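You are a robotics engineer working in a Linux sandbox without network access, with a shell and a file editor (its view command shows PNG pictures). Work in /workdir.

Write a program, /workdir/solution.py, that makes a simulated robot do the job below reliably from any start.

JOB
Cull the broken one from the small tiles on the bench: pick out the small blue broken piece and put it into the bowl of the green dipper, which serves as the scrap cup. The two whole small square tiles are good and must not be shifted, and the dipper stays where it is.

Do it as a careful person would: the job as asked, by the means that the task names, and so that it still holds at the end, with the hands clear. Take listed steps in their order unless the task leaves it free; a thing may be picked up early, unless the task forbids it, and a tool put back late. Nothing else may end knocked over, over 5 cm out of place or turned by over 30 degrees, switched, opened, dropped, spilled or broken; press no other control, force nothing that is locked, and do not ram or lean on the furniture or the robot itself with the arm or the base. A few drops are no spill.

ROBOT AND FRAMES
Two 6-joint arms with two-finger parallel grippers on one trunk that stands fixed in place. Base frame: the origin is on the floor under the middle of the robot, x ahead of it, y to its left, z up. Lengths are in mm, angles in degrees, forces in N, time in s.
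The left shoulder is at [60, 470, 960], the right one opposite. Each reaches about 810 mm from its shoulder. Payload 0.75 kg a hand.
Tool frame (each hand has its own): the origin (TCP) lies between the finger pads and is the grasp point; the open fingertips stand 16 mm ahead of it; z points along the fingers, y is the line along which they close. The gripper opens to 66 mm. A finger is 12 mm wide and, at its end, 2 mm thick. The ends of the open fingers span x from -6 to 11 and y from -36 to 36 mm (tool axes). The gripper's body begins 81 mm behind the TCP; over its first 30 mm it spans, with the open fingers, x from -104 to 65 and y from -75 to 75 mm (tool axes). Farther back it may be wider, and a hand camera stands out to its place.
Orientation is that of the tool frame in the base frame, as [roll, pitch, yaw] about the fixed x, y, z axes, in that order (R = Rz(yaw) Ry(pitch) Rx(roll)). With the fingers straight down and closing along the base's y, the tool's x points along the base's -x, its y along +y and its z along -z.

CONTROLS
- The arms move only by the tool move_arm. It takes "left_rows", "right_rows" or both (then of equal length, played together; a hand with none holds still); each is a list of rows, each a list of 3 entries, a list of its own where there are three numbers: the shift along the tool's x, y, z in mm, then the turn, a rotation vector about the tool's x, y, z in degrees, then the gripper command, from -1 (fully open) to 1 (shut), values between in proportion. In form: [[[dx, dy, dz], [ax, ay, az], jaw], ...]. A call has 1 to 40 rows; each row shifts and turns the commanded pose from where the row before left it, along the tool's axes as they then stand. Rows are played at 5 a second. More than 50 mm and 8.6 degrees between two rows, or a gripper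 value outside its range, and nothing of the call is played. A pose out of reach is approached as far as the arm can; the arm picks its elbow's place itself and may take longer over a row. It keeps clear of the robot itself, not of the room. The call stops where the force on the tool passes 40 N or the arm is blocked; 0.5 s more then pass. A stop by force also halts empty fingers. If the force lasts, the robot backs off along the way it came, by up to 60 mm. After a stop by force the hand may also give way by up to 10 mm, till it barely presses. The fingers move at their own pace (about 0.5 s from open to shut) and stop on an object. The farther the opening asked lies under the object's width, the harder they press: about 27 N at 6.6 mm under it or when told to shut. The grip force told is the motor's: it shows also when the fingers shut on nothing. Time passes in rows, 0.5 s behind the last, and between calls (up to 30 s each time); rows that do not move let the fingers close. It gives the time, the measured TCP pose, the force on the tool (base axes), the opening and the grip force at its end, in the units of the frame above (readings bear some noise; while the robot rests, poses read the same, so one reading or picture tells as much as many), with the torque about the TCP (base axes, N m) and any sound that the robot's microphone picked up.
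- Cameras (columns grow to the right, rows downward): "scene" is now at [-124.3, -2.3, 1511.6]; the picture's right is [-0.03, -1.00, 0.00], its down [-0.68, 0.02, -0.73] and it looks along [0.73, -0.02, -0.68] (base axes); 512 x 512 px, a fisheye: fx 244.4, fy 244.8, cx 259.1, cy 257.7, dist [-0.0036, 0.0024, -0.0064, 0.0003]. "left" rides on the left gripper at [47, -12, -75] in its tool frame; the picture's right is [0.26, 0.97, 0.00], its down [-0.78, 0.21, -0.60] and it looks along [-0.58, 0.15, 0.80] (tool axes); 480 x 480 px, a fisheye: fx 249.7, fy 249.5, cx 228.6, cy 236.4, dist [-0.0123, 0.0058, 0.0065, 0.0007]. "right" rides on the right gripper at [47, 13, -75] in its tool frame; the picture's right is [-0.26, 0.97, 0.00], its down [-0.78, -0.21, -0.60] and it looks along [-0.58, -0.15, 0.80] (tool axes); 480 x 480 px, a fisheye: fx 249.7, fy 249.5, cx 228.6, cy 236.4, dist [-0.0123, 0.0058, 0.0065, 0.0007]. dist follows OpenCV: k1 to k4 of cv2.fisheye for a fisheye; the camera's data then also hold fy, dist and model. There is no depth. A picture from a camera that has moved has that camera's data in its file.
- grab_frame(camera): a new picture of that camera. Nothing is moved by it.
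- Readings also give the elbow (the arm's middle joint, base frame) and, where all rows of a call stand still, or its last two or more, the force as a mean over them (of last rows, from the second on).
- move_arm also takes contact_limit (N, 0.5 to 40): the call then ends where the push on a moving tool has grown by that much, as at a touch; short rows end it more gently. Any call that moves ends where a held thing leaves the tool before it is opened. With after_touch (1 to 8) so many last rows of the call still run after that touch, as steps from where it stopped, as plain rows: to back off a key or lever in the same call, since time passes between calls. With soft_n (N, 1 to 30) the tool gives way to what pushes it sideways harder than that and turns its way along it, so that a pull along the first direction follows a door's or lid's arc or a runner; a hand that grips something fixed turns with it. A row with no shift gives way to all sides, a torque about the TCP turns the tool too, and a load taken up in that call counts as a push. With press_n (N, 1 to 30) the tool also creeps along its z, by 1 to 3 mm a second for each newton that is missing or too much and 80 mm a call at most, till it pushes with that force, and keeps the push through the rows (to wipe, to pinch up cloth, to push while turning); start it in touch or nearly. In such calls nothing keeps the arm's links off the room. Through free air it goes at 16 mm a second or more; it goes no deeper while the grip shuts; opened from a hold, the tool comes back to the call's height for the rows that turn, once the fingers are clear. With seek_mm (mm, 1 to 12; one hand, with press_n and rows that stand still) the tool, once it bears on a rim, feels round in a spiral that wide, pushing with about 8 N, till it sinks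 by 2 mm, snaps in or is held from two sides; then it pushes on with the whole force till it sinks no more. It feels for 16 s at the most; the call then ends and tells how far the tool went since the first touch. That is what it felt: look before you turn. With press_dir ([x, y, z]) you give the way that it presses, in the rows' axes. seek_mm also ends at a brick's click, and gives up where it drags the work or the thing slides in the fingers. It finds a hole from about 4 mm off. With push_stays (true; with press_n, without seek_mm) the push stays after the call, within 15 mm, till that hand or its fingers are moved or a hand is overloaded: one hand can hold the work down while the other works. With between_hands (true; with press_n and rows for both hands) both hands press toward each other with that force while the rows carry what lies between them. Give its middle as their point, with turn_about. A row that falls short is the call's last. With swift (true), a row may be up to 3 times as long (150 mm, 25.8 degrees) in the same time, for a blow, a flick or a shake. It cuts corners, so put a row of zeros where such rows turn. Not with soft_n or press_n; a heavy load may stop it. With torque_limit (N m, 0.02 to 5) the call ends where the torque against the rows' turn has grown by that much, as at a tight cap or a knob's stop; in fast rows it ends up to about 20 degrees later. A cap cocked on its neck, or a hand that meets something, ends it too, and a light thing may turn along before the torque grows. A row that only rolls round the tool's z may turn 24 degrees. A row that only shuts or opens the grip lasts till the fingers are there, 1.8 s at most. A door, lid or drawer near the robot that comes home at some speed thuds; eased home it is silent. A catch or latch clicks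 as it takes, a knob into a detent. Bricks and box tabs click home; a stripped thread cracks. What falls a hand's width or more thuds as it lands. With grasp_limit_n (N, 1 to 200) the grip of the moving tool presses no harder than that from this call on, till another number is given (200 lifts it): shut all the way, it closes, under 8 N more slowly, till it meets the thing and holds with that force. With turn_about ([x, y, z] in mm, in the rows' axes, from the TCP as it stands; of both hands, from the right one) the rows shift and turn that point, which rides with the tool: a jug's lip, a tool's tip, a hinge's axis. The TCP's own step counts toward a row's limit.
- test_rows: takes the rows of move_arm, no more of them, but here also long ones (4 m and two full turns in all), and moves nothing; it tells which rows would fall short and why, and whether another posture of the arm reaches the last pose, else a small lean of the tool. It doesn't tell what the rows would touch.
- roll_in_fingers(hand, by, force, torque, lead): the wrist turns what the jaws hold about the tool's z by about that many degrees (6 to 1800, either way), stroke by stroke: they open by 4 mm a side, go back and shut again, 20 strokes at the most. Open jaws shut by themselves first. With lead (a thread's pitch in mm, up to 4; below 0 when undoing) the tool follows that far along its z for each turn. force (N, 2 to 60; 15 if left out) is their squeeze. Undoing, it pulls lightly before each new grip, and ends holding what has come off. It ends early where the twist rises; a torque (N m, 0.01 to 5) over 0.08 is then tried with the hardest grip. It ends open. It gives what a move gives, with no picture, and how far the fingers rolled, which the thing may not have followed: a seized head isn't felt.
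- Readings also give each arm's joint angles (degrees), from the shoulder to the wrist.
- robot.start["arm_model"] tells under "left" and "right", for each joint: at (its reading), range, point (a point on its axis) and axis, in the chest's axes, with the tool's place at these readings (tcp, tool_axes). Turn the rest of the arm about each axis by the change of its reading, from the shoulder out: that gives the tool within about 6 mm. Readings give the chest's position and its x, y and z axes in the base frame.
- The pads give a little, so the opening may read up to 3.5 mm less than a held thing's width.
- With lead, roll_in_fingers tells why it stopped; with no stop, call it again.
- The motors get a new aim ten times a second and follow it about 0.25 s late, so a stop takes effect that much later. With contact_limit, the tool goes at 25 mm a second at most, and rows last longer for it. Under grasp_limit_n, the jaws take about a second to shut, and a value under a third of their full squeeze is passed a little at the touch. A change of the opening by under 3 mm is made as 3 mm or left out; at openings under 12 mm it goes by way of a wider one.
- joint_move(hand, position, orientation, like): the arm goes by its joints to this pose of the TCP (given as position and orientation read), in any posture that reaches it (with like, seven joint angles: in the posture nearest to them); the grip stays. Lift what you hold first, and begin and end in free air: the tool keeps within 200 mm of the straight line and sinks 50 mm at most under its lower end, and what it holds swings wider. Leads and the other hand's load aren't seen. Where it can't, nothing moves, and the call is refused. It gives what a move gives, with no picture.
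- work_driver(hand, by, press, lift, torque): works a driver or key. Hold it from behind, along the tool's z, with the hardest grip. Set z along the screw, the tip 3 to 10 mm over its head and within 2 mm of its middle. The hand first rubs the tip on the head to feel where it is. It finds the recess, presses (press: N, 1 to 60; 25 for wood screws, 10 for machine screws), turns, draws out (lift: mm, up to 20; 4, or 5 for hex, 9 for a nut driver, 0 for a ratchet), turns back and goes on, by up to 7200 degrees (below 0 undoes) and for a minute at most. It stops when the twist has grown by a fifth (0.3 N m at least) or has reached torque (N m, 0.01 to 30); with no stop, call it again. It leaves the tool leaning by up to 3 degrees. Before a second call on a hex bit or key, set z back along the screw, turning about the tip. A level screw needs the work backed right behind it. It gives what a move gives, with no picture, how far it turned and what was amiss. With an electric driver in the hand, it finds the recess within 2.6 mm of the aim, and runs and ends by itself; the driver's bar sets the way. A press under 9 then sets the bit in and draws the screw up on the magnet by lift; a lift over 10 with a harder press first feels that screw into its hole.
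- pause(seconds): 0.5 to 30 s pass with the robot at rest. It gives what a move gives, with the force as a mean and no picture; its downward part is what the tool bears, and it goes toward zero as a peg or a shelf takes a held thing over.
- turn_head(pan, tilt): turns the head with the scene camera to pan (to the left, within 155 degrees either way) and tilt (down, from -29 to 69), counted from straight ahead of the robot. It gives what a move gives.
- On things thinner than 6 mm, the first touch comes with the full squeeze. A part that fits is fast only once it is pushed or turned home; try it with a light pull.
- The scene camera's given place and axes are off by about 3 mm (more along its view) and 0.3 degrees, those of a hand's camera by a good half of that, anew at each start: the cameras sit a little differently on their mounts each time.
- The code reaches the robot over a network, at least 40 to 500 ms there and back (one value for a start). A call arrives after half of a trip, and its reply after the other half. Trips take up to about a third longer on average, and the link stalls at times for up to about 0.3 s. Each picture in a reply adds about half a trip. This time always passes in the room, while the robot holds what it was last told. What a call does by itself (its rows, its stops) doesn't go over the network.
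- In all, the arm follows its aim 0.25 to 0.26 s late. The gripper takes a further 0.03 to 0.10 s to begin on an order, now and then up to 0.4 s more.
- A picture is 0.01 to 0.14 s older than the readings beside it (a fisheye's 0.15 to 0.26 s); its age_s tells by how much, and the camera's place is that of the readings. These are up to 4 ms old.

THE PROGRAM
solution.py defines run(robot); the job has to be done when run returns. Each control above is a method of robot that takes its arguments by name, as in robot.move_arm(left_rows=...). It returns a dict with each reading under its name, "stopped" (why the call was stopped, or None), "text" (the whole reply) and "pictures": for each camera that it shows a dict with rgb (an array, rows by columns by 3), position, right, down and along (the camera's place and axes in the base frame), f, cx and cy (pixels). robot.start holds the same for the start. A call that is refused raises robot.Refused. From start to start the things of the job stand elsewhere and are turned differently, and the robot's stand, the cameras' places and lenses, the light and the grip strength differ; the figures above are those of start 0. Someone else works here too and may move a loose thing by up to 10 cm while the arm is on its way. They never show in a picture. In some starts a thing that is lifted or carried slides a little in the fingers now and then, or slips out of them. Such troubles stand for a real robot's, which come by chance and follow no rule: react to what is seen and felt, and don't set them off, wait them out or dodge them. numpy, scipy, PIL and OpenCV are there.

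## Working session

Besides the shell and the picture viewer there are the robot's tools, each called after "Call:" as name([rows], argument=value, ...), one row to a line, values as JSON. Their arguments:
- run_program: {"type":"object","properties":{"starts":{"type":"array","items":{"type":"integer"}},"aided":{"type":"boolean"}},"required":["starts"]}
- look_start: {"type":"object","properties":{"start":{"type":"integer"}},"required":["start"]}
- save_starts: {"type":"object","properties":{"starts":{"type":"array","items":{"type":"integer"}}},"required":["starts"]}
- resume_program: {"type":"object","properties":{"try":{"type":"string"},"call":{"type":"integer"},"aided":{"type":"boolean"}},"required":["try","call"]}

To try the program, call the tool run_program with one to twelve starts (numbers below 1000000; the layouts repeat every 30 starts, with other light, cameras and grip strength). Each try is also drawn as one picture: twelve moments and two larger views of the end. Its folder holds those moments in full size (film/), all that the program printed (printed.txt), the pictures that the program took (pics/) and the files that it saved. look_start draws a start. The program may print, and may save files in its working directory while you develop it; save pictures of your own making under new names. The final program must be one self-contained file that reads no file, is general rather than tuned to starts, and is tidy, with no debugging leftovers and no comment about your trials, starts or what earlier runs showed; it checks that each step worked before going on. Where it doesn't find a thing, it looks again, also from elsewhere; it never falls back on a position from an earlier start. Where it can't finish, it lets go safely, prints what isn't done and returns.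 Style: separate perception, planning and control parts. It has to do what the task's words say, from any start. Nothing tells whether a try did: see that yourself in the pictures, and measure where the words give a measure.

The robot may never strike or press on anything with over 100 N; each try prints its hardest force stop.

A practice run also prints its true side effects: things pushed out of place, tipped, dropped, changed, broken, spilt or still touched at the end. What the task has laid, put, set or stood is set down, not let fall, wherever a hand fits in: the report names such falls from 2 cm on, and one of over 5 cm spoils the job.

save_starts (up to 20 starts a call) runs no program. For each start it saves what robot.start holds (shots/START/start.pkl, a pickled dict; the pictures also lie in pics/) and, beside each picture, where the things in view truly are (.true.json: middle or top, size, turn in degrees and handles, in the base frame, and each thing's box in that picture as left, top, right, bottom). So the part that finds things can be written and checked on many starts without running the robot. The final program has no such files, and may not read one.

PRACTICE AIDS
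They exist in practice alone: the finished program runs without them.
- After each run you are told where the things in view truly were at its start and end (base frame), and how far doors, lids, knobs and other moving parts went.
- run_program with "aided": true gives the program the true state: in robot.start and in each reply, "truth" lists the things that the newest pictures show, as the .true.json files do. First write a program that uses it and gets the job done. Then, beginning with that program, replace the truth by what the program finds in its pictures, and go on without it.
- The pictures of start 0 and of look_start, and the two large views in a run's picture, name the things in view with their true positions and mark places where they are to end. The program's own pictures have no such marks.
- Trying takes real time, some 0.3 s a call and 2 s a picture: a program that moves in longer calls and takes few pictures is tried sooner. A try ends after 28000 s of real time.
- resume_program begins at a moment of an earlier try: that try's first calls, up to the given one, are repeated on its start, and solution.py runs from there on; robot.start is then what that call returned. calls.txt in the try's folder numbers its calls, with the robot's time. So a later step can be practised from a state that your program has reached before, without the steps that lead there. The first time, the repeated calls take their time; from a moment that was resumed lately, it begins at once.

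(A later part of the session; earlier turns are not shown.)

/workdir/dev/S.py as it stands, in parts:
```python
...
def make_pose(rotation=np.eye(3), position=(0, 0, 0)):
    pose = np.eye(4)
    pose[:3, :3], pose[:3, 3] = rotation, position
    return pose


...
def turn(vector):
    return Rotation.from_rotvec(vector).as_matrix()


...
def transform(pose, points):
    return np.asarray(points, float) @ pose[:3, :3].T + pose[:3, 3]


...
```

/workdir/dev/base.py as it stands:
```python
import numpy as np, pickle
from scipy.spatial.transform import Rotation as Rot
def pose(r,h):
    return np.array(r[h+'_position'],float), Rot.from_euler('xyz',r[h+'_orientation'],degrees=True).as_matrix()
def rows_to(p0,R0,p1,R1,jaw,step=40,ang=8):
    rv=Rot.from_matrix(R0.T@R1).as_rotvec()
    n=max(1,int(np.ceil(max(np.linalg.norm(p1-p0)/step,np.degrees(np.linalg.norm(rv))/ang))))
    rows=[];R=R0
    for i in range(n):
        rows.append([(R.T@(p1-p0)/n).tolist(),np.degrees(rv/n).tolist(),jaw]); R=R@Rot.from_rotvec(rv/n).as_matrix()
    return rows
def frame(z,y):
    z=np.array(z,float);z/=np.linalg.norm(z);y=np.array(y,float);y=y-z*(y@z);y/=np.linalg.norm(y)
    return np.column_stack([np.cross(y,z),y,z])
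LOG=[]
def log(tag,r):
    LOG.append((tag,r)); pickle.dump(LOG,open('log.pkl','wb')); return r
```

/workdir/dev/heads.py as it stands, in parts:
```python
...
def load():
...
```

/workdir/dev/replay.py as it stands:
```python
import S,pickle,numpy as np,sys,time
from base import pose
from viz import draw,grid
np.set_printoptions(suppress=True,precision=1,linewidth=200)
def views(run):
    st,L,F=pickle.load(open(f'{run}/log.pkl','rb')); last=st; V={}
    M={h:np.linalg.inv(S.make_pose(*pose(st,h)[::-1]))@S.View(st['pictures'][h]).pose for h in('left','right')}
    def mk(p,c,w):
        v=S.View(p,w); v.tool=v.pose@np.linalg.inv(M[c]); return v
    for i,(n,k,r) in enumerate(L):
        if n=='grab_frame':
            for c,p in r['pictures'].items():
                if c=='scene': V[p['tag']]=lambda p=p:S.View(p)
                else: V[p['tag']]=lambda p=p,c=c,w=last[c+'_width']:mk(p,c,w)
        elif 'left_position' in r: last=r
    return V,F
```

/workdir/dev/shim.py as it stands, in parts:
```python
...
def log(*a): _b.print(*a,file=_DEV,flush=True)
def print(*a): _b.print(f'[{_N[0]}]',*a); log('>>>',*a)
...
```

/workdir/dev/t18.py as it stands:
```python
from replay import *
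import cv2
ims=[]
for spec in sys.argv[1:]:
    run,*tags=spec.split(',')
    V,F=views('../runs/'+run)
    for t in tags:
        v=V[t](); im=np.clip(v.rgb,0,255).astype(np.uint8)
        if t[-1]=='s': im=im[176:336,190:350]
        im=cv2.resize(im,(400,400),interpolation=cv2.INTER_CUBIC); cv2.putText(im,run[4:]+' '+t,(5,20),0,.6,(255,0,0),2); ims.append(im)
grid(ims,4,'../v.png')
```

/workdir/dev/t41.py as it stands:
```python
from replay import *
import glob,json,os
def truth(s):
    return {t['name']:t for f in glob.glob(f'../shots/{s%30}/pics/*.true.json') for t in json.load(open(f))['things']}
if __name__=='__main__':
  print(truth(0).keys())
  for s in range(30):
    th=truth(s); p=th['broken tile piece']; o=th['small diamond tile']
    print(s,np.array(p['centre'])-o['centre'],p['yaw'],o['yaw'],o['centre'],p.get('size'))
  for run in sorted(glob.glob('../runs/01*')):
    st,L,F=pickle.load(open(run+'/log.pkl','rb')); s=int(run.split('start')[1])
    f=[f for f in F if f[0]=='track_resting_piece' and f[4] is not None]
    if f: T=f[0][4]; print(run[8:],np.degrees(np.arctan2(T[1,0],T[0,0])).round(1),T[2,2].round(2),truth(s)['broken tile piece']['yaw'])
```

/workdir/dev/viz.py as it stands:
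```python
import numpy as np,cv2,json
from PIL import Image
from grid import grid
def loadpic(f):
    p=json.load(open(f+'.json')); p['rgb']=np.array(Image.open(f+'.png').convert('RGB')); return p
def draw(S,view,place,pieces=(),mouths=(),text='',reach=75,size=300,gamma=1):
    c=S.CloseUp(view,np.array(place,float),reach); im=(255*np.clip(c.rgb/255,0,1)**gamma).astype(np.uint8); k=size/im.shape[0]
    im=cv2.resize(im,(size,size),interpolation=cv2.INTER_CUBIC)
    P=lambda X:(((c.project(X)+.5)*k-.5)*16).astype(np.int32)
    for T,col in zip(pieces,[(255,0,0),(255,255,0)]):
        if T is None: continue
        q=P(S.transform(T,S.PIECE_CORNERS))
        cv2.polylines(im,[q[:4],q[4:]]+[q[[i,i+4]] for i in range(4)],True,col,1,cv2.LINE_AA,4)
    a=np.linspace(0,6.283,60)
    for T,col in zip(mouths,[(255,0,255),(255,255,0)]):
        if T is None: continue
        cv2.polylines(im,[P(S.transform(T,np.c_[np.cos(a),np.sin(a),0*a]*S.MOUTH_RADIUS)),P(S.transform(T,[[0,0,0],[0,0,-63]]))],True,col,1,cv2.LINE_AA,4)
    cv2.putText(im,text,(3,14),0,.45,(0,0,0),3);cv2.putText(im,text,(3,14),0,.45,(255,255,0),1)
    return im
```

```bash
cd /workdir/dev; cat > t48.py <<'E'
from replay import *
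from t41 import truth
import glob
S.log=lambda *a:None
for run in sorted(glob.glob('../runs/013*')+glob.glob('../runs/014*')+glob.glob('../runs/015*')):
    V,F=views(run)
    st,L,F=pickle.load(open(run+'/log.pkl','rb')); s=int(run.split('start')[1])
    O=np.array(truth(s)['small diamond tile']['centre']); P=S.make_pose(S.turn(S.UP*-np.pi/2),(O[0]-1,O[1]-.5,891))
    fs=[]
    for f in F:
        if f[0]=='track_resting_piece' and f[4] is not None: fs.append(f)
        elif fs and f[0]=='track_held_piece': break
    out=''
    for f in fs[1:5]:
        v=V[f[1]](); T=P@np.linalg.inv(f[4])@v.tool
        dense=S.transform(T,[(x,y,z) for x in(-22,0,22) for y in(-75,75) for z in (-81,-96)]); dd=np.hypot(dense[:,0]-O[0]-250,dense[:,1]-O[1]+40)-170
        i=dd.argmin(); out+='| lid %4.1f z %4.0f sl %.0f/%.0f '%(dd[i],dense[i,2],np.degrees(np.arcsin(T[0,2])),np.degrees(np.arcsin(v.tool[0,2])))
    a,b=int(fs[0][1][:-1]),int(fs[-1][1][:-1])
    fz=[r['right_force'][2]-0.3*(r['right_force'][0]*.8+r['right_force'][1]*.6) for n,k,r in L[a:b] if n=='move_arm']
    print(run[8:],'Fz %4.1f'%max(fz),out)
E
python3 t48.py; python3 t18.py 015_start187,24r,29r,32r,49r
```

```text
013_start71 Fz  6.1 | lid 14.0 z 1008 sl 6/7 | lid 13.7 z  987 sl 7/6 
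013_start72 Fz  5.4 | lid 11.7 z 1015 sl 6/5 | lid 10.9 z  986 sl 6/5 | lid 10.3 z  990 sl 6/5 
013_start73 Fz 10.9 | lid 10.0 z 1015 sl 4/4 | lid  3.0 z  992 sl 1/4 | lid 21.9 z 1001 sl 11/11 
013_start74 Fz  4.1 | lid 13.3 z 1005 sl 6/6 | lid 11.7 z  990 sl 7/6 
013_start75 Fz  5.4 | lid 12.7 z 1010 sl 5/5 | lid  9.7 z  992 sl 5/4 
013_start76 Fz  4.5 | lid 12.7 z 1009 sl 3/3 | lid 12.8 z  988 sl 7/7 
013_start77 Fz  4.3 | lid 15.4 z 1010 sl 5/4 | lid 13.7 z  988 sl 6/4 
013_start78 Fz  4.9 | lid 12.7 z 1016 sl 5/6 | lid  9.2 z  986 sl 4/6 | lid 12.1 z  994 sl 5/6 
013_start79 Fz  6.8 | lid 14.6 z 1014 sl 7/8 | lid 10.5 z  989 sl 7/8 
013_start80 Fz  6.5 | lid 12.2 z 1014 sl 5/6 | lid  7.9 z  994 sl 5/6 
013_start81 Fz  3.3 | lid 18.5 z 1018 sl 7/9 | lid 11.2 z  992 sl 7/9 | lid 14.1 z  993 sl 6/9 
013_start82 Fz  4.5 | lid 14.2 z 1015 sl 6/5 | lid 13.3 z  989 sl 7/6 
014_start147 Fz  5.8 | lid 11.7 z 1017 sl 5/2 | lid 10.8 z  999 sl 5/2 | lid  9.1 z  988 sl 6/2 
014_start163 Fz  5.7 | lid 10.4 z 1011 sl 3/2 | lid  9.6 z 1001 sl 4/2 | lid  6.9 z  992 sl 5/3 
014_start168 Fz  5.8 | lid  6.6 z 1010 sl 2/3 | lid 10.5 z 1002 sl 5/5 | lid  8.1 z  991 sl 7/7 | lid 11.4 z 1018 sl 4/5 
014_start83 Fz  5.7 | lid  8.6 z 1013 sl 3/-1 | lid  8.2 z  995 sl 3/-1 | lid  5.9 z 1006 sl 3/-1 | lid  4.4 z  985 sl 3/-0 
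014_start84 Fz  5.6 | lid 11.4 z 1015 sl 5/4 | lid 11.3 z 1007 sl 5/4 | lid  9.2 z  991 sl 6/4 
014_start85 Fz  5.9 | lid  7.7 z 1009 sl 3/4 | lid 10.4 z 1004 sl 3/4 | lid 10.4 z  991 sl 4/4 
014_start86 Fz  6.5 | lid  9.1 z 1010 sl 3/2 | lid 11.5 z 1006 sl 5/5 | lid  8.3 z  991 sl 7/6 
014_start88 Fz  6.5 | lid 11.7 z 1009 sl 3/1 | lid 10.9 z 1004 sl 3/1 | lid 10.5 z  990 sl 4/1 
014_start89 Fz  5.8 | lid 18.9 z 1015 sl 7/6 | lid 15.1 z 1008 sl 7/6 | lid 12.2 z  996 sl 7/7 
014_start90 Fz  5.4 | lid  7.0 z 1015 sl 2/-2 | lid 11.0 z 1006 sl 5/1 | lid  8.3 z  991 sl 6/4 | lid 10.5 z 1016 sl 5/1 
014_start91 Fz  4.9 | lid 12.7 z 1012 sl 4/0 | lid 11.9 z  998 sl 4/0 | lid 11.7 z  988 sl 3/0 
014_start93 Fz  5.5 | lid  7.8 z 1010 sl 2/4 | lid 11.7 z 1005 sl 5/7 | lid  6.8 z  987 sl 6/8 | lid 14.3 z 1012 sl 4/7 
015_start180 Fz  5.8 | lid  8.7 z 1015 sl 2/-2 | lid 12.5 z  997 sl 4/0 | lid 11.8 z  990 sl 6/3 
015_start182 Fz  4.7 | lid  8.5 z 1006 sl 2/1 | lid 11.2 z 1006 sl 5/3 | lid 12.7 z  988 sl 5/4 
015_start184 Fz  6.2 | lid 12.4 z 1016 sl 4/4 | lid 11.1 z  996 sl 3/3 | lid  9.5 z  989 sl 5/4 
015_start187 Fz 23.2 | lid  8.5 z 1009 sl 3/0 | lid  6.1 z 1007 sl 3/1 | lid  8.6 z  983 sl 4/1 | lid  5.2 z 1015 sl 4/2 
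015_start189 Fz  6.0 | lid  6.0 z 1013 sl 3/1 | lid  5.4 z  999 sl 2/1 | lid  5.6 z  985 sl 3/2 
015_start191 Fz  6.1 | lid  8.1 z 1013 sl 3/3 | lid  8.1 z 1000 sl 3/2 | lid  8.2 z  985 sl 4/3 
015_start193 Fz  5.6 | lid  9.2 z 1012 sl 2/1 | lid 13.3 z 1001 sl 5/4 | lid 12.7 z  989 sl 7/6 
015_start195 Fz  5.4 | lid 11.9 z 1014 sl 5/3 | lid 11.7 z 1001 sl 5/3 | lid  8.6 z  985 sl 5/2 
015_start197 Fz  5.0 | lid  9.6 z 1014 sl 3/1 | lid  9.3 z  998 sl 4/1 | lid  7.9 z  986 sl 4/2 
015_start199 Fz  5.9 | lid  8.3 z 1009 sl 2/3 | lid  6.3 z 1002 sl 3/3 | lid  6.6 z  984 sl 3/4 
015_start201 Fz  5.4 | lid  7.4 z 1015 sl 4/4 | lid  8.3 z 1002 sl 4/4 | lid  8.0 z  993 sl 5/4 
015_start206 Fz  5.6 | lid  7.0 z 1011 sl 2/3 | lid 10.8 z  998 sl 4/5 | lid 11.3 z  990 sl 7/6 
```

View /workdir/v.png

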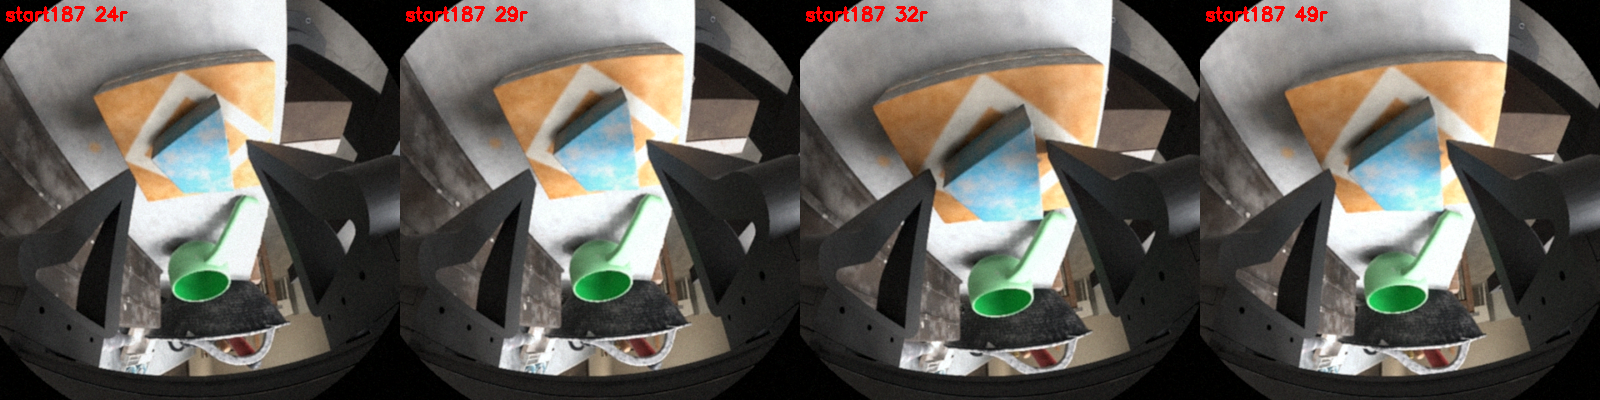

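```bash
cd /workdir/dev; ls; wc -l p0_head.py p1_perc.py p2_plan.py p3_ctrl.py; cat build.sh; cat p0_head.py
```

```text
S.py
base.py
build.sh
cam.py
ev.py
ev_A.pkl
ev_B.pkl
ev_C.pkl
ev_D.pkl
evs.py
feas.py
fric.py
grid.py
heads.pkl
heads.py
inject.py
old_p1.py
old_p2.py
old_p3.py
p0_head.py
p1_perc.py
p2_plan.bak13
p2_plan.py
p3_ctrl.bak13
p3_ctrl.py
refit.pkl
replay.py
shim.py
t1.py
t10.py
t11.py
t12.py
t13.py
t14.py
t15.py
t16.py
t17.py
t18.py
t19.py
t2.py
t20.py
t21.py
t22.py
t23.py
t24.py
t25.py
t26.py
t27.py
t28.py
t29.py
t3.py
t30.py
t31.py
t32.py
t33.py
t34.py
t35.py
t36.py
t37.py
t38.py
t39.py
t4.py
t40.py
t41.py
t42.py
t43.py
t44.py
t45.py
t46.py
t47.py
t48.py
t5.py
t6.py
t7.py
t8.py
t9.py
viz.py
  115 p0_head.py
  482 p1_perc.py
  465 p2_plan.py
  449 p3_ctrl.py
 1511 total
cd /workdir/dev; cat p0_head.py p1_perc.py p2_plan.py p3_ctrl.py > S.py
if [ "$1" = final ]; then grep -v '# DEV$' S.py > ../solution.py; else cat S.py shim.py > ../solution.py; fi
if [ "$1" = inject ]; then sed "s/@MODES@/$2/" inject.py >> ../solution.py; fi
python3 -c "import ast;ast.parse(open('../solution.py').read())"
"""Cull the blue broken tile piece into the bowl of the green dipper.

The bowl's mouth is hardly wider than the piece, so a hand that holds the piece by
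its edges cannot reach in. One hand therefore lifts it by its edges, the other takes
it over by its faces and lowers it end first to the bottom of the bowl.

Lengths are in mm. A pose is a 4 x 4 matrix, in the base frame unless named otherwise.
"""
import itertools
from dataclasses import dataclass, replace

import cv2
import numpy as np
from scipy.optimize import least_squares, minimize
from scipy.spatial.transform import Rotation

# ----------------------------------------------------------------------------------
# Shapes and geometry
# ----------------------------------------------------------------------------------

AHEAD, LEFT, UP = np.eye(3)
BENCH_Z = 850.0
TILES_Z = BENCH_Z + 32  # the top of the two stacked tiles
TILE_WIDTH = 100.0

# The piece is a prism. Its frame: the origin is the centre of mass, x runs along the
# long side to the sharp corner, y across to the blunt corner, z through the faces.
PIECE_OUTLINE = np.array([(-30.6, -17.6), (34.7, -17.6), (12.0, 26.0), (-23.0, 15.8)])
PIECE_THICKNESS = 18.0
PIECE_CORNERS = np.array([(x, y, side * PIECE_THICKNESS / 2)
                          for side in (-1, 1) for x, y in PIECE_OUTLINE])
PIECE_SIDES = np.roll(PIECE_OUTLINE, -1, 0) - PIECE_OUTLINE
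PIECE_NORMALS = np.array([(0, 0, -1), (0, 0, 1)]
                         + [np.array([dy, -dx, 0]) / np.hypot(dx, dy) for dx, dy in PIECE_SIDES])
PIECE_FACE_DISTANCES = (PIECE_CORNERS @ PIECE_NORMALS.T).max(0)
# Each edge: its two corners and its two faces.
PIECE_EDGES = np.array([edge for i in range(4) for edge in (
    (i, (i + 1) % 4, 0, 2 + i), (4 + i, 4 + (i + 1) % 4, 1, 2 + i), (i, 4 + i, 2 + i, 2 + (i - 1) % 4))])

# The bowl's frame: the origin is the middle of the mouth, z points out of it.
MOUTH_RADIUS = 38.0
CIRCLE = np.array([(np.cos(a), np.sin(a), 0) for a in np.arange(72) * np.pi / 36])
RIM = MOUTH_RADIUS * CIRCLE
BOWL_RADIUS = 46.0
BOWL_INSIDE = np.array([(38, 0), (42, -14), (44, -30), (43, -44), (38, -55), (32, -60),
                        (24, -63), (0, -63)], float)
BELLY_DEPTH = 32.0
MOUTH_Z = BENCH_Z + 70

FULL_OPENING = 66.0
FINGER_TIP = 16.0
PAD_X = 3.0
CAMERA = np.array([47.0, 0.0, -75.0])


def finger_section(back):
    """A finger's half width and thickness, this far behind its tip."""
    return 6 + 0.22 * back, np.minimum(2 + 0.38 * back, 22)


def unit(v):
    v = np.asarray(v, float)
    return v / (np.linalg.norm(v, axis=-1, keepdims=True) + 1e-12)


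def make_pose(rotation=np.eye(3), position=(0, 0, 0)):
    pose = np.eye(4)
    pose[:3, :3], pose[:3, 3] = rotation, position
    return pose


def axes_from(z, x):
    """The rotation with this z axis whose x axis is as near to x as can be."""
    z = unit(z)
    y = unit(np.cross(z, x))
    return np.column_stack([np.cross(y, z), y, z])


def turn(vector):
    return Rotation.from_rotvec(vector).as_matrix()


def turn_between(a, b):
    """The rotation vector, in base axes, that takes pose a's axes to pose b's."""
    return Rotation.from_matrix(b[:3, :3] @ a[:3, :3].T).as_rotvec()


def turn_onto(a, b):
    """The smallest rotation vector that takes direction a to direction b."""
    return unit(np.cross(a, b)) * angle_between(a, b)


def nudged(pose, shift=(0, 0, 0), rotation=(0, 0, 0)):
    """The pose shifted, and turned about its own origin, along the base axes."""
    return make_pose(turn(rotation) @ pose[:3, :3], pose[:3, 3] + shift)


def transform(pose, points):
    return np.asarray(points, float) @ pose[:3, :3].T + pose[:3, 3]


def angle_between(a, b):
    return np.arccos(np.clip(unit(a) @ unit(b), -1, 1))


def distance(a, b):
    return np.linalg.norm(a[:3, 3] - b[:3, 3])


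def levelled(piece):
    """The pose of a resting piece, without the slight tilt that comes of the camera's error."""
    down = piece[:3, :3] @ PIECE_NORMALS[(PIECE_NORMALS @ piece[2, :3]).argmin()]
    return nudged(piece, rotation=turn_onto(down, -UP)) if angle_between(down, -UP) < 0.22 else piece
```

```bash
cd /workdir/dev; cat p1_perc.py
```

```text
# ----------------------------------------------------------------------------------
# Perception
# ----------------------------------------------------------------------------------

MAP_STEP = 2.0


def bench_grid(z):
    """Points at one height all over the part of the bench that is worked on."""
    x, y = np.meshgrid(np.arange(340, 690, MAP_STEP), np.arange(-460, 280, MAP_STEP), indexing="ij")
    return np.stack([x, y, np.full_like(x, z)], -1)


class View:
    """One fisheye picture, colour balanced, with the pose of its camera."""

    def __init__(self, picture, opening=FULL_OPENING, held=None):
        # Of a hand's camera: the tool's pose, its opening, and the piece's pose in it.
        self.tool, self.opening, self.held = None, opening, held
        self.pose = make_pose(axes_from(picture["along"], picture["right"]), picture["position"])
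        self.origin = self.pose[:3, 3]
        self.focal = np.array([picture["f"], picture.get("fy", picture["f"])])
        self.centre = np.array([picture["cx"], picture["cy"]])
        self.lens = np.r_[np.asarray(picture.get("dist", np.zeros(4)))[::-1], 1.0]
        self.rgb = np.asarray(picture["rgb"], np.float32)
        self.rgb = self._balanced(self.rgb)

    def _balanced(self, rgb):
        """Take out the colour cast: the commonest tint of the grey bench, or else of the whole picture."""
        smooth = cv2.blur(rgb, (3, 3))
        bench = bench_grid(BENCH_Z)[::4, ::4].reshape(-1, 3)
        columns, rows = self.project(bench[~self.hides(bench)]).astype(int).T
        for pixels in (smooth[rows, columns], smooth[::5, ::5].reshape(-1, 3)):
            high, low = pixels.max(1), pixels.min(1)
            grey = pixels[(high - low < 0.3 * high) & (high > 95) & (high < 245)]
            if len(grey) > 200:
                break
        else:
            return rgb
        tints = grey / grey.mean(1, keepdims=True)
        apart = np.linalg.norm(tints[::len(tints) // 200 + 1, None] - tints, axis=2)
        commonest = (np.exp(-(apart / 0.015) ** 2) @ grey.mean(1) ** 4).argmax()
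        cast = np.median(tints[apart[commonest] < 0.02], axis=0)
        clipped = np.clip((rgb.min(2, keepdims=True) - 215) / 35, 0, 1)
        return (rgb / cast * (1 - clipped) + rgb * clipped).astype(np.float32)

    def project(self, points):
        q = (np.asarray(points, float) - self.origin) @ self.pose[:3, :3]
        radius = np.hypot(q[..., 0], q[..., 1]) + 1e-9
        theta = np.arctan2(radius, q[..., 2])
        bent = theta * np.polyval(self.lens, theta ** 2)
        return q[..., :2] * (bent / radius)[..., None] * self.focal + self.centre

    def ray(self, pixels):
        m = (np.asarray(pixels, float) - self.centre) / self.focal
        bent = np.linalg.norm(m, axis=-1, keepdims=True) + 1e-9
        theta = bent
        for _ in range(6):
            theta = bent / np.polyval(self.lens, theta ** 2)
        return np.concatenate([m * np.sin(theta) / bent, np.cos(theta)], -1) @ self.pose[:3, :3].T

    def from_above(self, z):
        """The bench's grid at this height, and the colour seen at each of its points."""
        grid = bench_grid(z)
        pixels = self.project(grid).astype(np.float32)
        return grid, cv2.remap(self.rgb, pixels[..., 0], pixels[..., 1], cv2.INTER_LINEAR)

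    def hides(self, points):
        """Which points lie outside the picture or behind the fingers of the camera's hand."""
        pixels = self.project(points)
        size = np.array(self.rgb.shape[1::-1])
        hidden = ((pixels < 3) | (pixels > size - 4)).any(1)
        hidden |= np.linalg.norm(pixels - self.centre, axis=1) > 1.08 * self.focal[0]
        if self.tool is not None:
            sight = np.linspace(self.origin, points, 40)[10:-1]
            x, y, z = np.moveaxis(transform(np.linalg.inv(self.tool), sight), -1, 0)
            half_width, thickness = finger_section(FINGER_TIP - z)
            out = np.abs(y) - self.opening / 2
            hidden |= ((z < FINGER_TIP + 2) & (np.abs(x - PAD_X) < half_width + 3)
                       & (out > -1) & (out < thickness + 3)).any(0)
        return hidden


class CloseUp:
    """A distortion-free crop of a view around a point, at a fixed scale there."""

    SCALE = 2.0  # pixels per mm

    def __init__(self, view, target, reach):
        self.origin = view.origin
        self.axes = axes_from(target - view.origin, view.pose[:3, 0])
        self.focal = self.SCALE * np.linalg.norm(target - view.origin)
        self.middle = int(reach * self.SCALE)
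        steps = np.arange(2 * self.middle + 1)
        source = view.project(self.origin + self.ray(np.stack(np.meshgrid(steps, steps), -1)))
        source = source.astype(np.float32)
        rgb = cv2.remap(view.rgb, source[..., 0], source[..., 1], cv2.INTER_LINEAR)
        self.rgb = cv2.GaussianBlur(rgb, (0, 0), 0.8)

    def project(self, points):
        q = (points - self.origin) @ self.axes
        return q[..., :2] / np.maximum(q[..., 2:], 1.0) * self.focal + self.middle

    def ray(self, pixels):
        m = (np.asarray(pixels, float) - self.middle) / self.focal
        return unit(np.concatenate([m, np.ones_like(m[..., :1])], -1)) @ self.axes.T

    def point(self, pixels):
        """The points seen at these pixels, taken to be as far off as the target."""
        return self.origin + self.ray(pixels) * self.focal / self.SCALE

    def sample(self, pixels):
        pixels = pixels.astype(np.float32)
        return cv2.remap(self.rgb, pixels[..., 0], pixels[..., 1], cv2.INTER_LINEAR)


def blueness(rgb, brightness=0):
    """How blue each pixel is for its own brightness, or for the given one if it is darker."""
    red, green, blue = np.moveaxis(rgb, -1, 0)
    return (blue - red - 2 * np.maximum(green - blue, 0)) / (np.maximum(blue, brightness) + 60)


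def greenness(rgb):
    red, green, blue = np.moveaxis(rgb, -1, 0)
    return (green - np.maximum(red, blue)) / (green + 25)


def orangeness(rgb):
    red, green, blue = np.moveaxis(rgb, -1, 0)
    return (np.minimum(red, 1.3 * green) - blue - 2 * np.maximum(green - red, 0)) / (red + 60)


def blurred(image, mm):
    return cv2.GaussianBlur(image, (0, 0), mm / MAP_STEP)


def blobs(mask, gap):
    """The pixels (column, row) of each patch of the mask; gaps this wide are bridged."""
    joined = cv2.dilate(mask.astype(np.uint8), np.ones((gap, gap), np.uint8))
    count, labels = cv2.connectedComponents(joined)
    found = [np.argwhere(mask & (labels == i))[:, ::-1] for i in range(1, count)]
    return sorted(found, key=len, reverse=True)


def peak(grid, score, least):
    """The point of the grid with the highest score, if that is high enough."""
    log('      peak %.3f' % score.max())  # DEV
    return grid[np.unravel_index(score.argmax(), score.shape)] if score.max() > least else None


def spot_tiles(view):
    """The middle of the stacked tiles: four orange corners, with no orange between or around them."""
    grid, rgb = view.from_above(TILES_Z)
    orange = np.maximum(blurred(orangeness(rgb), 4), 0)

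    def around(radius, directions):
        return [np.roll(orange, np.round(radius * d / MAP_STEP).astype(int), (0, 1)) for d in directions[:, :2]]

    scores = []
    for first in range(0, 18, 3):
        corners, sides = CIRCLE[first::18], CIRCLE[(first + 9) % 18::18]
        outside = np.median(around(0.7 * TILE_WIDTH, sides) + around(0.9 * TILE_WIDTH, corners), 0)
        scores.append(np.min(around(0.5 * TILE_WIDTH, corners), 0) - orange - outside)
    return peak(grid, blurred(np.max(scores, 0), 3), 0.08)


def spot_piece(view, least=0.06):
    """Roughly where the piece lies: the spot of its size that is bluest against its surroundings."""
    grid, rgb = view.from_above(TILES_Z + PIECE_THICKNESS / 2)
    blue = np.maximum(blueness(rgb), 0)
    return peak(grid, blurred(blue, 8) - 1.5 * blurred(blue, 40), least)


def spot_bowl(view):
    """Roughly where the bowl's mouth is: the middle of the deepest green."""
    grid, rgb = view.from_above(MOUTH_Z)
    green = blurred(greenness(rgb), 5)
    log('      green %.3f' % green.max())  # DEV
    cells = blobs(green > max(0.65 * green.max(), 0.15), 5)
    if not cells or len(cells[0]) * MAP_STEP ** 2 < 600:
        return None
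    return grid[cells[0][:, 1], cells[0][:, 0]].mean(0)


def resting_poses(place):
    """The ways the piece can rest around a place: on either face or on a side."""
    return [make_pose(turn(UP * yaw) @ axes_from(-down, AHEAD + LEFT).T, place)
            for down in PIECE_NORMALS for yaw in np.arange(8) * np.pi / 4]


@dataclass
class Doubt:
    """How far a guessed pose may be off: shifts and turns along these axes."""
    shift: tuple
    degrees: tuple
    axes: np.ndarray

    def apply(self, pose, x):
        return nudged(pose, self.axes @ (x[:3] * self.shift),
                      self.axes @ np.radians(x[3:] * self.degrees))


@dataclass
class Sighting:
    """A fitted pose, the share of its outline that was seen, and a score to compare fits by."""
    pose: np.ndarray
    quality: float
    score: float = 0.0


class PieceFitter:
    """Fits the piece's prism to a close-up: first to its blue, then to its edges."""

    DIRECTIONS = np.array([(np.cos(a), np.sin(a)) for a in np.arange(32) * np.pi / 16])
    STEP = 0.5  # pixels between samples across an edge

    def __init__(self, view, place):
        self.view = view
        self.crop = CloseUp(view, place, 75)
        self.threshold, self.brightness = 0.08, 0
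        self.blue = self._blue_patch()
        if self.blue is not None:
            # The dark fingers mirror the blue; against the piece's brightness that counts for little.
            colours = self.crop.rgb[self.blue[:, 1], self.blue[:, 0]]
            self.brightness = np.median(colours[:, 2])
            self.threshold = max(0.08, 0.35 * np.percentile(blueness(colours), 90))
            self.blue = self._blue_patch()
        if self.blue is not None:
            self.extent = np.percentile(self.blue @ self.DIRECTIONS.T, 99.5, axis=0)

    def _blue_patch(self):
        patches = blobs(blueness(self.crop.rgb, self.brightness) > self.threshold, 9)
        return max((pixels for pixels in patches if len(pixels) > 100), key=self._prominence, default=None)

    def _prominence(self, pixels):
        off = np.linalg.norm(pixels.mean(0) - self.crop.middle) / CloseUp.SCALE
        return len(pixels) / (1 + (off / 35) ** 2)

    def fit(self, guesses, doubt):
        """The best fit that starts from one of the guessed poses, or None."""
        if self.blue is None:
            return None
        rough = sorted((self._fit_blue(guess, doubt) for guess in guesses), key=lambda fit: fit[0])
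        starts = [(guess, x) for _, guess, x in rough[:8]]
        if len(guesses) == 1:
            starts.append((guesses[0], np.zeros(6)))
        _, _, guess, x = max((self._fit_edges(guess, doubt, x) for guess, x in starts), key=lambda fit: fit[0])
        # A side face is easily missed or taken for a wider one: try the neighbouring fits too.
        nearer = 14 * unit(self.view.origin - guess[:3, 3]) @ doubt.axes / doubt.shift
        steps = np.vstack([np.r_[nearer, 0, 0, 0], 1.2 * np.eye(6)[3:]])
        score, quality, _, x = max((self._fit_edges(guess, doubt, x + step) for step in (0, *steps, *-steps)),
                                   key=lambda fit: fit[0])
        return Sighting(doubt.apply(guess, x), quality, score)

    def _spare(self, pose):
        """By how many pixels the prism reaches beyond the blue, in each direction."""
        corners = self.crop.project(transform(pose, PIECE_CORNERS))
        return (corners @ self.DIRECTIONS.T).max(0) - self.extent

    def _fit_blue(self, guess, doubt):
        def residuals(x):
            spare = self._spare(doubt.apply(guess, x))
            return np.r_[np.where(spare < 0, spare / 2, 0.6 * np.log1p(np.abs(spare) / 4)), x]

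        result = least_squares(residuals, np.zeros(6), method="lm", max_nfev=70)
        return result.cost, guess, result.x

    def _visible_edges(self, pose):
        """Points on the edges in sight, their directions, and how much each one counts."""
        eye = transform(np.linalg.inv(pose), self.crop.origin)
        facing = (PIECE_NORMALS @ eye - PIECE_FACE_DISTANCES) / np.linalg.norm(eye)
        corners = self.crop.project(transform(pose, PIECE_CORNERS))
        samples = []
        for a, b, *faces in PIECE_EDGES:
            low, high = np.sort(facing[faces])
            # The far edge of a face that is seen at a graze cannot be told from the near one.
            if high < 0.1:
                continue
            count = int(np.linalg.norm(corners[a] - corners[b]) / 6)
            side = PIECE_CORNERS[b] - PIECE_CORNERS[a]
            samples += [(*(PIECE_CORNERS[a] + side * (i + 0.5) / count), *unit(side), low < 0.1)
                        for i in range(count)]
        samples = np.reshape(samples, (-1, 7))
        shown = ~self.view.hides(transform(pose, samples[:, :3]))
        return samples[shown, :3], samples[shown, 3:6], samples[shown, 6] > 0

    def _edge_strength(self, pose, points, along, outline, reach):
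        """How well each offset across the edges looks like an edge of the piece."""
        pixels = self.crop.project(transform(pose, points))
        tangent = unit(self.crop.project(transform(pose, points + along)) - pixels)
        normal = tangent[:, ::-1] * (1, -1)
        normal *= np.sign(((pixels - self.crop.project(pose[:3, 3])) * normal).sum(1, keepdims=True))
        offsets = np.arange(-reach - 5, reach + 5.1, self.STEP)
        line = pixels[:, None] + normal[:, None] * offsets[:, None]
        colour = np.mean([self.crop.sample(line + tangent[:, None] * s) for s in (-4, -2, 0, 2, 4)], 0)
        tone = np.log(colour + 30)
        change = tone[:, 13:-7] - tone[:, 7:-13] - 0.22 * (tone[:, 20:] - tone[:, :-20])
        shade = change.mean(2, keepdims=True)
        strength = np.sqrt(shade[..., 0] ** 2 + 2 * ((change - shade) ** 2).sum(2))
        peak = strength >= cv2.dilate(strength, np.ones((1, 9), np.uint8))
        # The piece is blue or grey, never warm or green, and nothing beside it is blue.
        blue = blueness(colour, self.brightness)
        own = np.clip(1 + (blue + 0.08) / 0.15, 0.05, 1)
        foreign = np.clip(1 - (blue - self.threshold) / 0.1, 0.2, 1)
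        likely = np.minimum(own[:, :-20], own[:, 3:-17]) * np.where(outline[:, None], foreign[:, 20:], own[:, 20:])
        return pixels, normal, offsets[10:-10], peak * likely * strength / (strength + 0.04)

    def _fit_edges(self, guess, doubt, x):
        """Score, share of the outline matched, guess and parameters of the nearest fit."""
        for reach in (10, 7, 5, 3, 3):
            pose = doubt.apply(guess, x)
            points, along, outline = self._visible_edges(pose)
            if len(points) < 8:
                return -np.inf, 0.0, guess, x
            pixels, normal, offsets, strength = self._edge_strength(pose, points, along, outline, reach)
            best = (strength * np.exp(-(offsets / reach) ** 2)).argmax(1)
            weight = strength[np.arange(len(best)), best]
            edge = pixels + normal * offsets[best, None]

            def misses(x):
                seen = self.crop.project(transform(doubt.apply(guess, x), points))
                return ((seen - edge) * normal).sum(1)

            def residuals(x):
                miss = misses(x)
                robust = np.sign(miss) * np.sqrt(np.log1p((miss * 3 / reach) ** 2))
                overflow = np.minimum(self._spare(doubt.apply(guess, x)) + 3, 0)
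                return np.r_[1.5 * weight * robust, overflow / 2, x]

            x = least_squares(residuals, x, method="lm", max_nfev=28).x
        match = weight * np.exp(-(misses(x) / 1.5) ** 2)
        overflow = np.maximum(-self._spare(doubt.apply(guess, x)) - 3, 0).mean()
        score = (match - np.where(outline, 0.3, 0.2)).sum() - 10 * overflow - 0.5 * x @ x
        quality = (match[outline] > 0.3).sum() / max(outline.sum(), 15) - 0.2 * overflow
        return score, quality, guess, x


def likelier(usual, unusual):
    """The usual sighting, unless it is poor and the one that the function gives is clearly better."""
    if usual is None or usual.quality > 0.8:
        return usual
    other = unusual()
    return other if other.score > usual.score + 7 else usual


def find_resting_piece(view, place):
    """The pose of the piece that rests near a place, any way up; it may lean on something."""
    fitter = PieceFitter(view, place)
    if fitter.blue is None:
        return None
    ray = fitter.crop.ray(fitter.blue.mean(0))
    guesses = resting_poses(view.origin + ray * np.linalg.norm(place - view.origin))
    return likelier(fitter.fit(guesses, Doubt((15, 15, 15), (3, 3, 20), np.eye(3))),
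                    lambda: fitter.fit(guesses, Doubt((15, 15, 15), (18, 18, 20), np.eye(3))))


def track_piece(view, guess, shift, degrees):
    """The pose of the piece, known to within about so many mm and degrees."""
    doubt = Doubt(np.ones(3) * shift, np.ones(3) * degrees, guess[:3, :3])
    return PieceFitter(view, guess[:3, 3]).fit([guess], doubt)


def track_resting_piece(view, piece):
    """The pose of the piece that rests about so."""
    doubt = Doubt((6, 6, 6), (2.5, 2.5, 4), np.eye(3))
    return PieceFitter(view, piece[:3, 3]).fit([levelled(piece)], doubt)


def track_held_piece(view):
    """The pose of the piece in the camera's own hand, where it can only slide between the pads."""
    guess, axes = view.tool @ view.held, view.tool[:3, :3]
    pad = np.array([PAD_X, 0, FINGER_TIP / 2])
    swung = [view.tool @ make_pose(turn(LEFT * angle), pad) @ nudged(view.held, -pad)
             for angle in np.radians(np.arange(-75, 76, 15))]
    fitter = PieceFitter(view, guess[:3, 3])
    return likelier(fitter.fit([guess], Doubt((4, 1.5, 4), (1, 5, 1), axes)),
                    lambda: fitter.fit(swung, Doubt((10, 1.5, 10), (2, 10, 2), axes)))


class Rim:
    """The bowl's rim in one view: where the green of the inside ends at the pale lip."""

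    def __init__(self, view, place):
        self.view = view
        self.crop = CloseUp(view, place, 95)
        found = np.vstack([self._border(level) for level in (0.2, 0.36, 0.5)])
        found = found[np.unique(found[:, :2] // 2.5, axis=0, return_index=True)[1]]
        # The bowl's outside is never as deep a green as most of its inside.
        self.pixels, self.weights = found[:, :2], np.clip((found[:, 2] - 0.15) / 0.25, 0.2, 1)

    def _border(self, level):
        """Column, row and inner greenness of each clear step on the border of this much green."""
        green = greenness(self.crop.rgb)
        mask = np.zeros(green.shape, np.uint8)
        for patch in blobs(green > level, 3):
            mask[patch[:, 1], patch[:, 0]] = len(patch) > 300
        contours = cv2.findContours(mask, cv2.RETR_EXTERNAL, cv2.CHAIN_APPROX_NONE)[0]
        if not contours:
            return np.zeros((0, 3))
        pixels = np.vstack(contours)[:, 0]
        slope_y, slope_x = np.gradient(cv2.GaussianBlur(mask.astype(np.float32), (0, 0), 3))
        normal = -unit(np.stack([slope_x, slope_y], -1)[pixels[:, 1], pixels[:, 0]])
        offsets = np.arange(-6, 6.1, 0.5)
        colour = self.crop.sample(pixels[:, None] + normal[:, None] * offsets[:, None])
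        green = greenness(colour)
        each, at = np.arange(len(pixels)), (green[:, :-8] - green[:, 8:]).argmax(1)
        inner, outer = colour[each, at], colour[each, at + 8]
        edge = pixels + normal * offsets[at + 4, None]
        clear = (greenness(inner) - greenness(outer) > 0.04 + 0.15 * greenness(inner))
        clear &= (outer[:, 0] > inner[:, 0] + 8) & (blueness(outer) < 0.08) & ~self._covered(edge + 3 * normal)
        return np.column_stack([edge, greenness(inner)])[clear]

    def _covered(self, pixels):
        covered = self.view.hides(self.crop.point(pixels))
        if self.view.held is not None:
            covered |= self._beyond(pixels, transform(self.view.tool @ self.view.held, PIECE_CORNERS)) < 4
        return covered

    def _beyond(self, pixels, points):
        """How far each pixel lies outside the convex picture of these points."""
        extent = (self.crop.project(points) @ CIRCLE.T[:2]).max(0)
        return (pixels @ CIRCLE.T[:2] - extent).max(1)

    def misses(self, bowl):
        return self._beyond(self.pixels, transform(bowl, RIM))

    def middle(self):
        return self.crop.point(np.average(self.pixels, 0, self.weights ** 3))

    def share_matched(self, bowl):
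        matched = self.pixels[np.abs(self.misses(bowl)) < 2] - self.crop.project(bowl[:3, 3])
        return len(np.unique(np.arctan2(matched[:, 1], matched[:, 0]) // (np.pi / 12))) / 24


def find_bowl(views, guess, shift, degrees):
    """The bowl's pose, known to within about so many mm and degrees.

    One view leaves two mirrored tilts open; several views share the tilt and settle it.
    """
    rims = [Rim(view, guess[:3, 3]) for view in views]
    if min(len(rim.pixels) for rim in rims) < 25:
        return None
    doubt = Doubt(np.ones(3) * shift, (degrees, degrees, 0), guess[:3, :3])

    def poses(x):
        return [doubt.apply(guess, np.r_[place, x[:2], 0]) for place in x[2:].reshape(-1, 3)]

    def residuals(x, tolerance):
        parts = [x]
        for rim, pose in zip(rims, poses(x)):
            miss = rim.misses(pose)
            parts.append(0.35 * rim.weights * np.sign(miss) * np.sqrt(np.log1p((miss / tolerance) ** 2)))
        return np.concatenate(parts)

    def settle(x):
        for tolerance in (8, 3, 1.5):
            result = least_squares(residuals, x, args=(tolerance,), method="lm", max_nfev=25 * len(x))
            x = result.x
        return result

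    seen = np.concatenate([(rim.middle() - guess[:3, 3]) @ doubt.axes / shift for rim in rims])
    tilts = [(0, 0)] if len(views) == 1 else CIRCLE[::18, :2]
    starts = [np.zeros(2 + len(seen))] + [np.r_[tilt, seen] for tilt in tilts]
    found = poses(min(map(settle, starts), key=lambda result: result.cost).x)
    place = np.mean([pose[:3, 3] for pose in found], axis=0)
    return Sighting(make_pose(found[0][:3, :3], place), min(map(Rim.share_matched, rims, found)))


def lies_in_bowl(piece, bowl):
    return np.linalg.norm((piece[:3, 3] - transform(bowl, -BELLY_DEPTH * UP))[:2]) < MOUTH_RADIUS


def piece_in_bowl(view, bowl):
    """Whether a good part of the piece's blue is seen through the bowl's mouth."""
    x, y = np.meshgrid(*[np.arange(-MOUTH_RADIUS, MOUTH_RADIUS)] * 2)
    mouth = transform(bowl, np.stack([x, y, 0 * x], -1)[np.hypot(x, y) < 0.9 * MOUTH_RADIUS])
    columns, rows = view.project(mouth[~view.hides(mouth)]).round().astype(int).T
    colours = cv2.blur(view.rgb, (3, 3))[rows, columns]
    # Glare on the green looks pale blue, since the green is the first to be clipped.
    blue = (blueness(colours, 80) > 0.1) & (colours[:, 1] < 238) & (colours[:, 2] > colours[:, 1])
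    log('      blue', blue.sum())  # DEV
    return blue.sum() > 120
```

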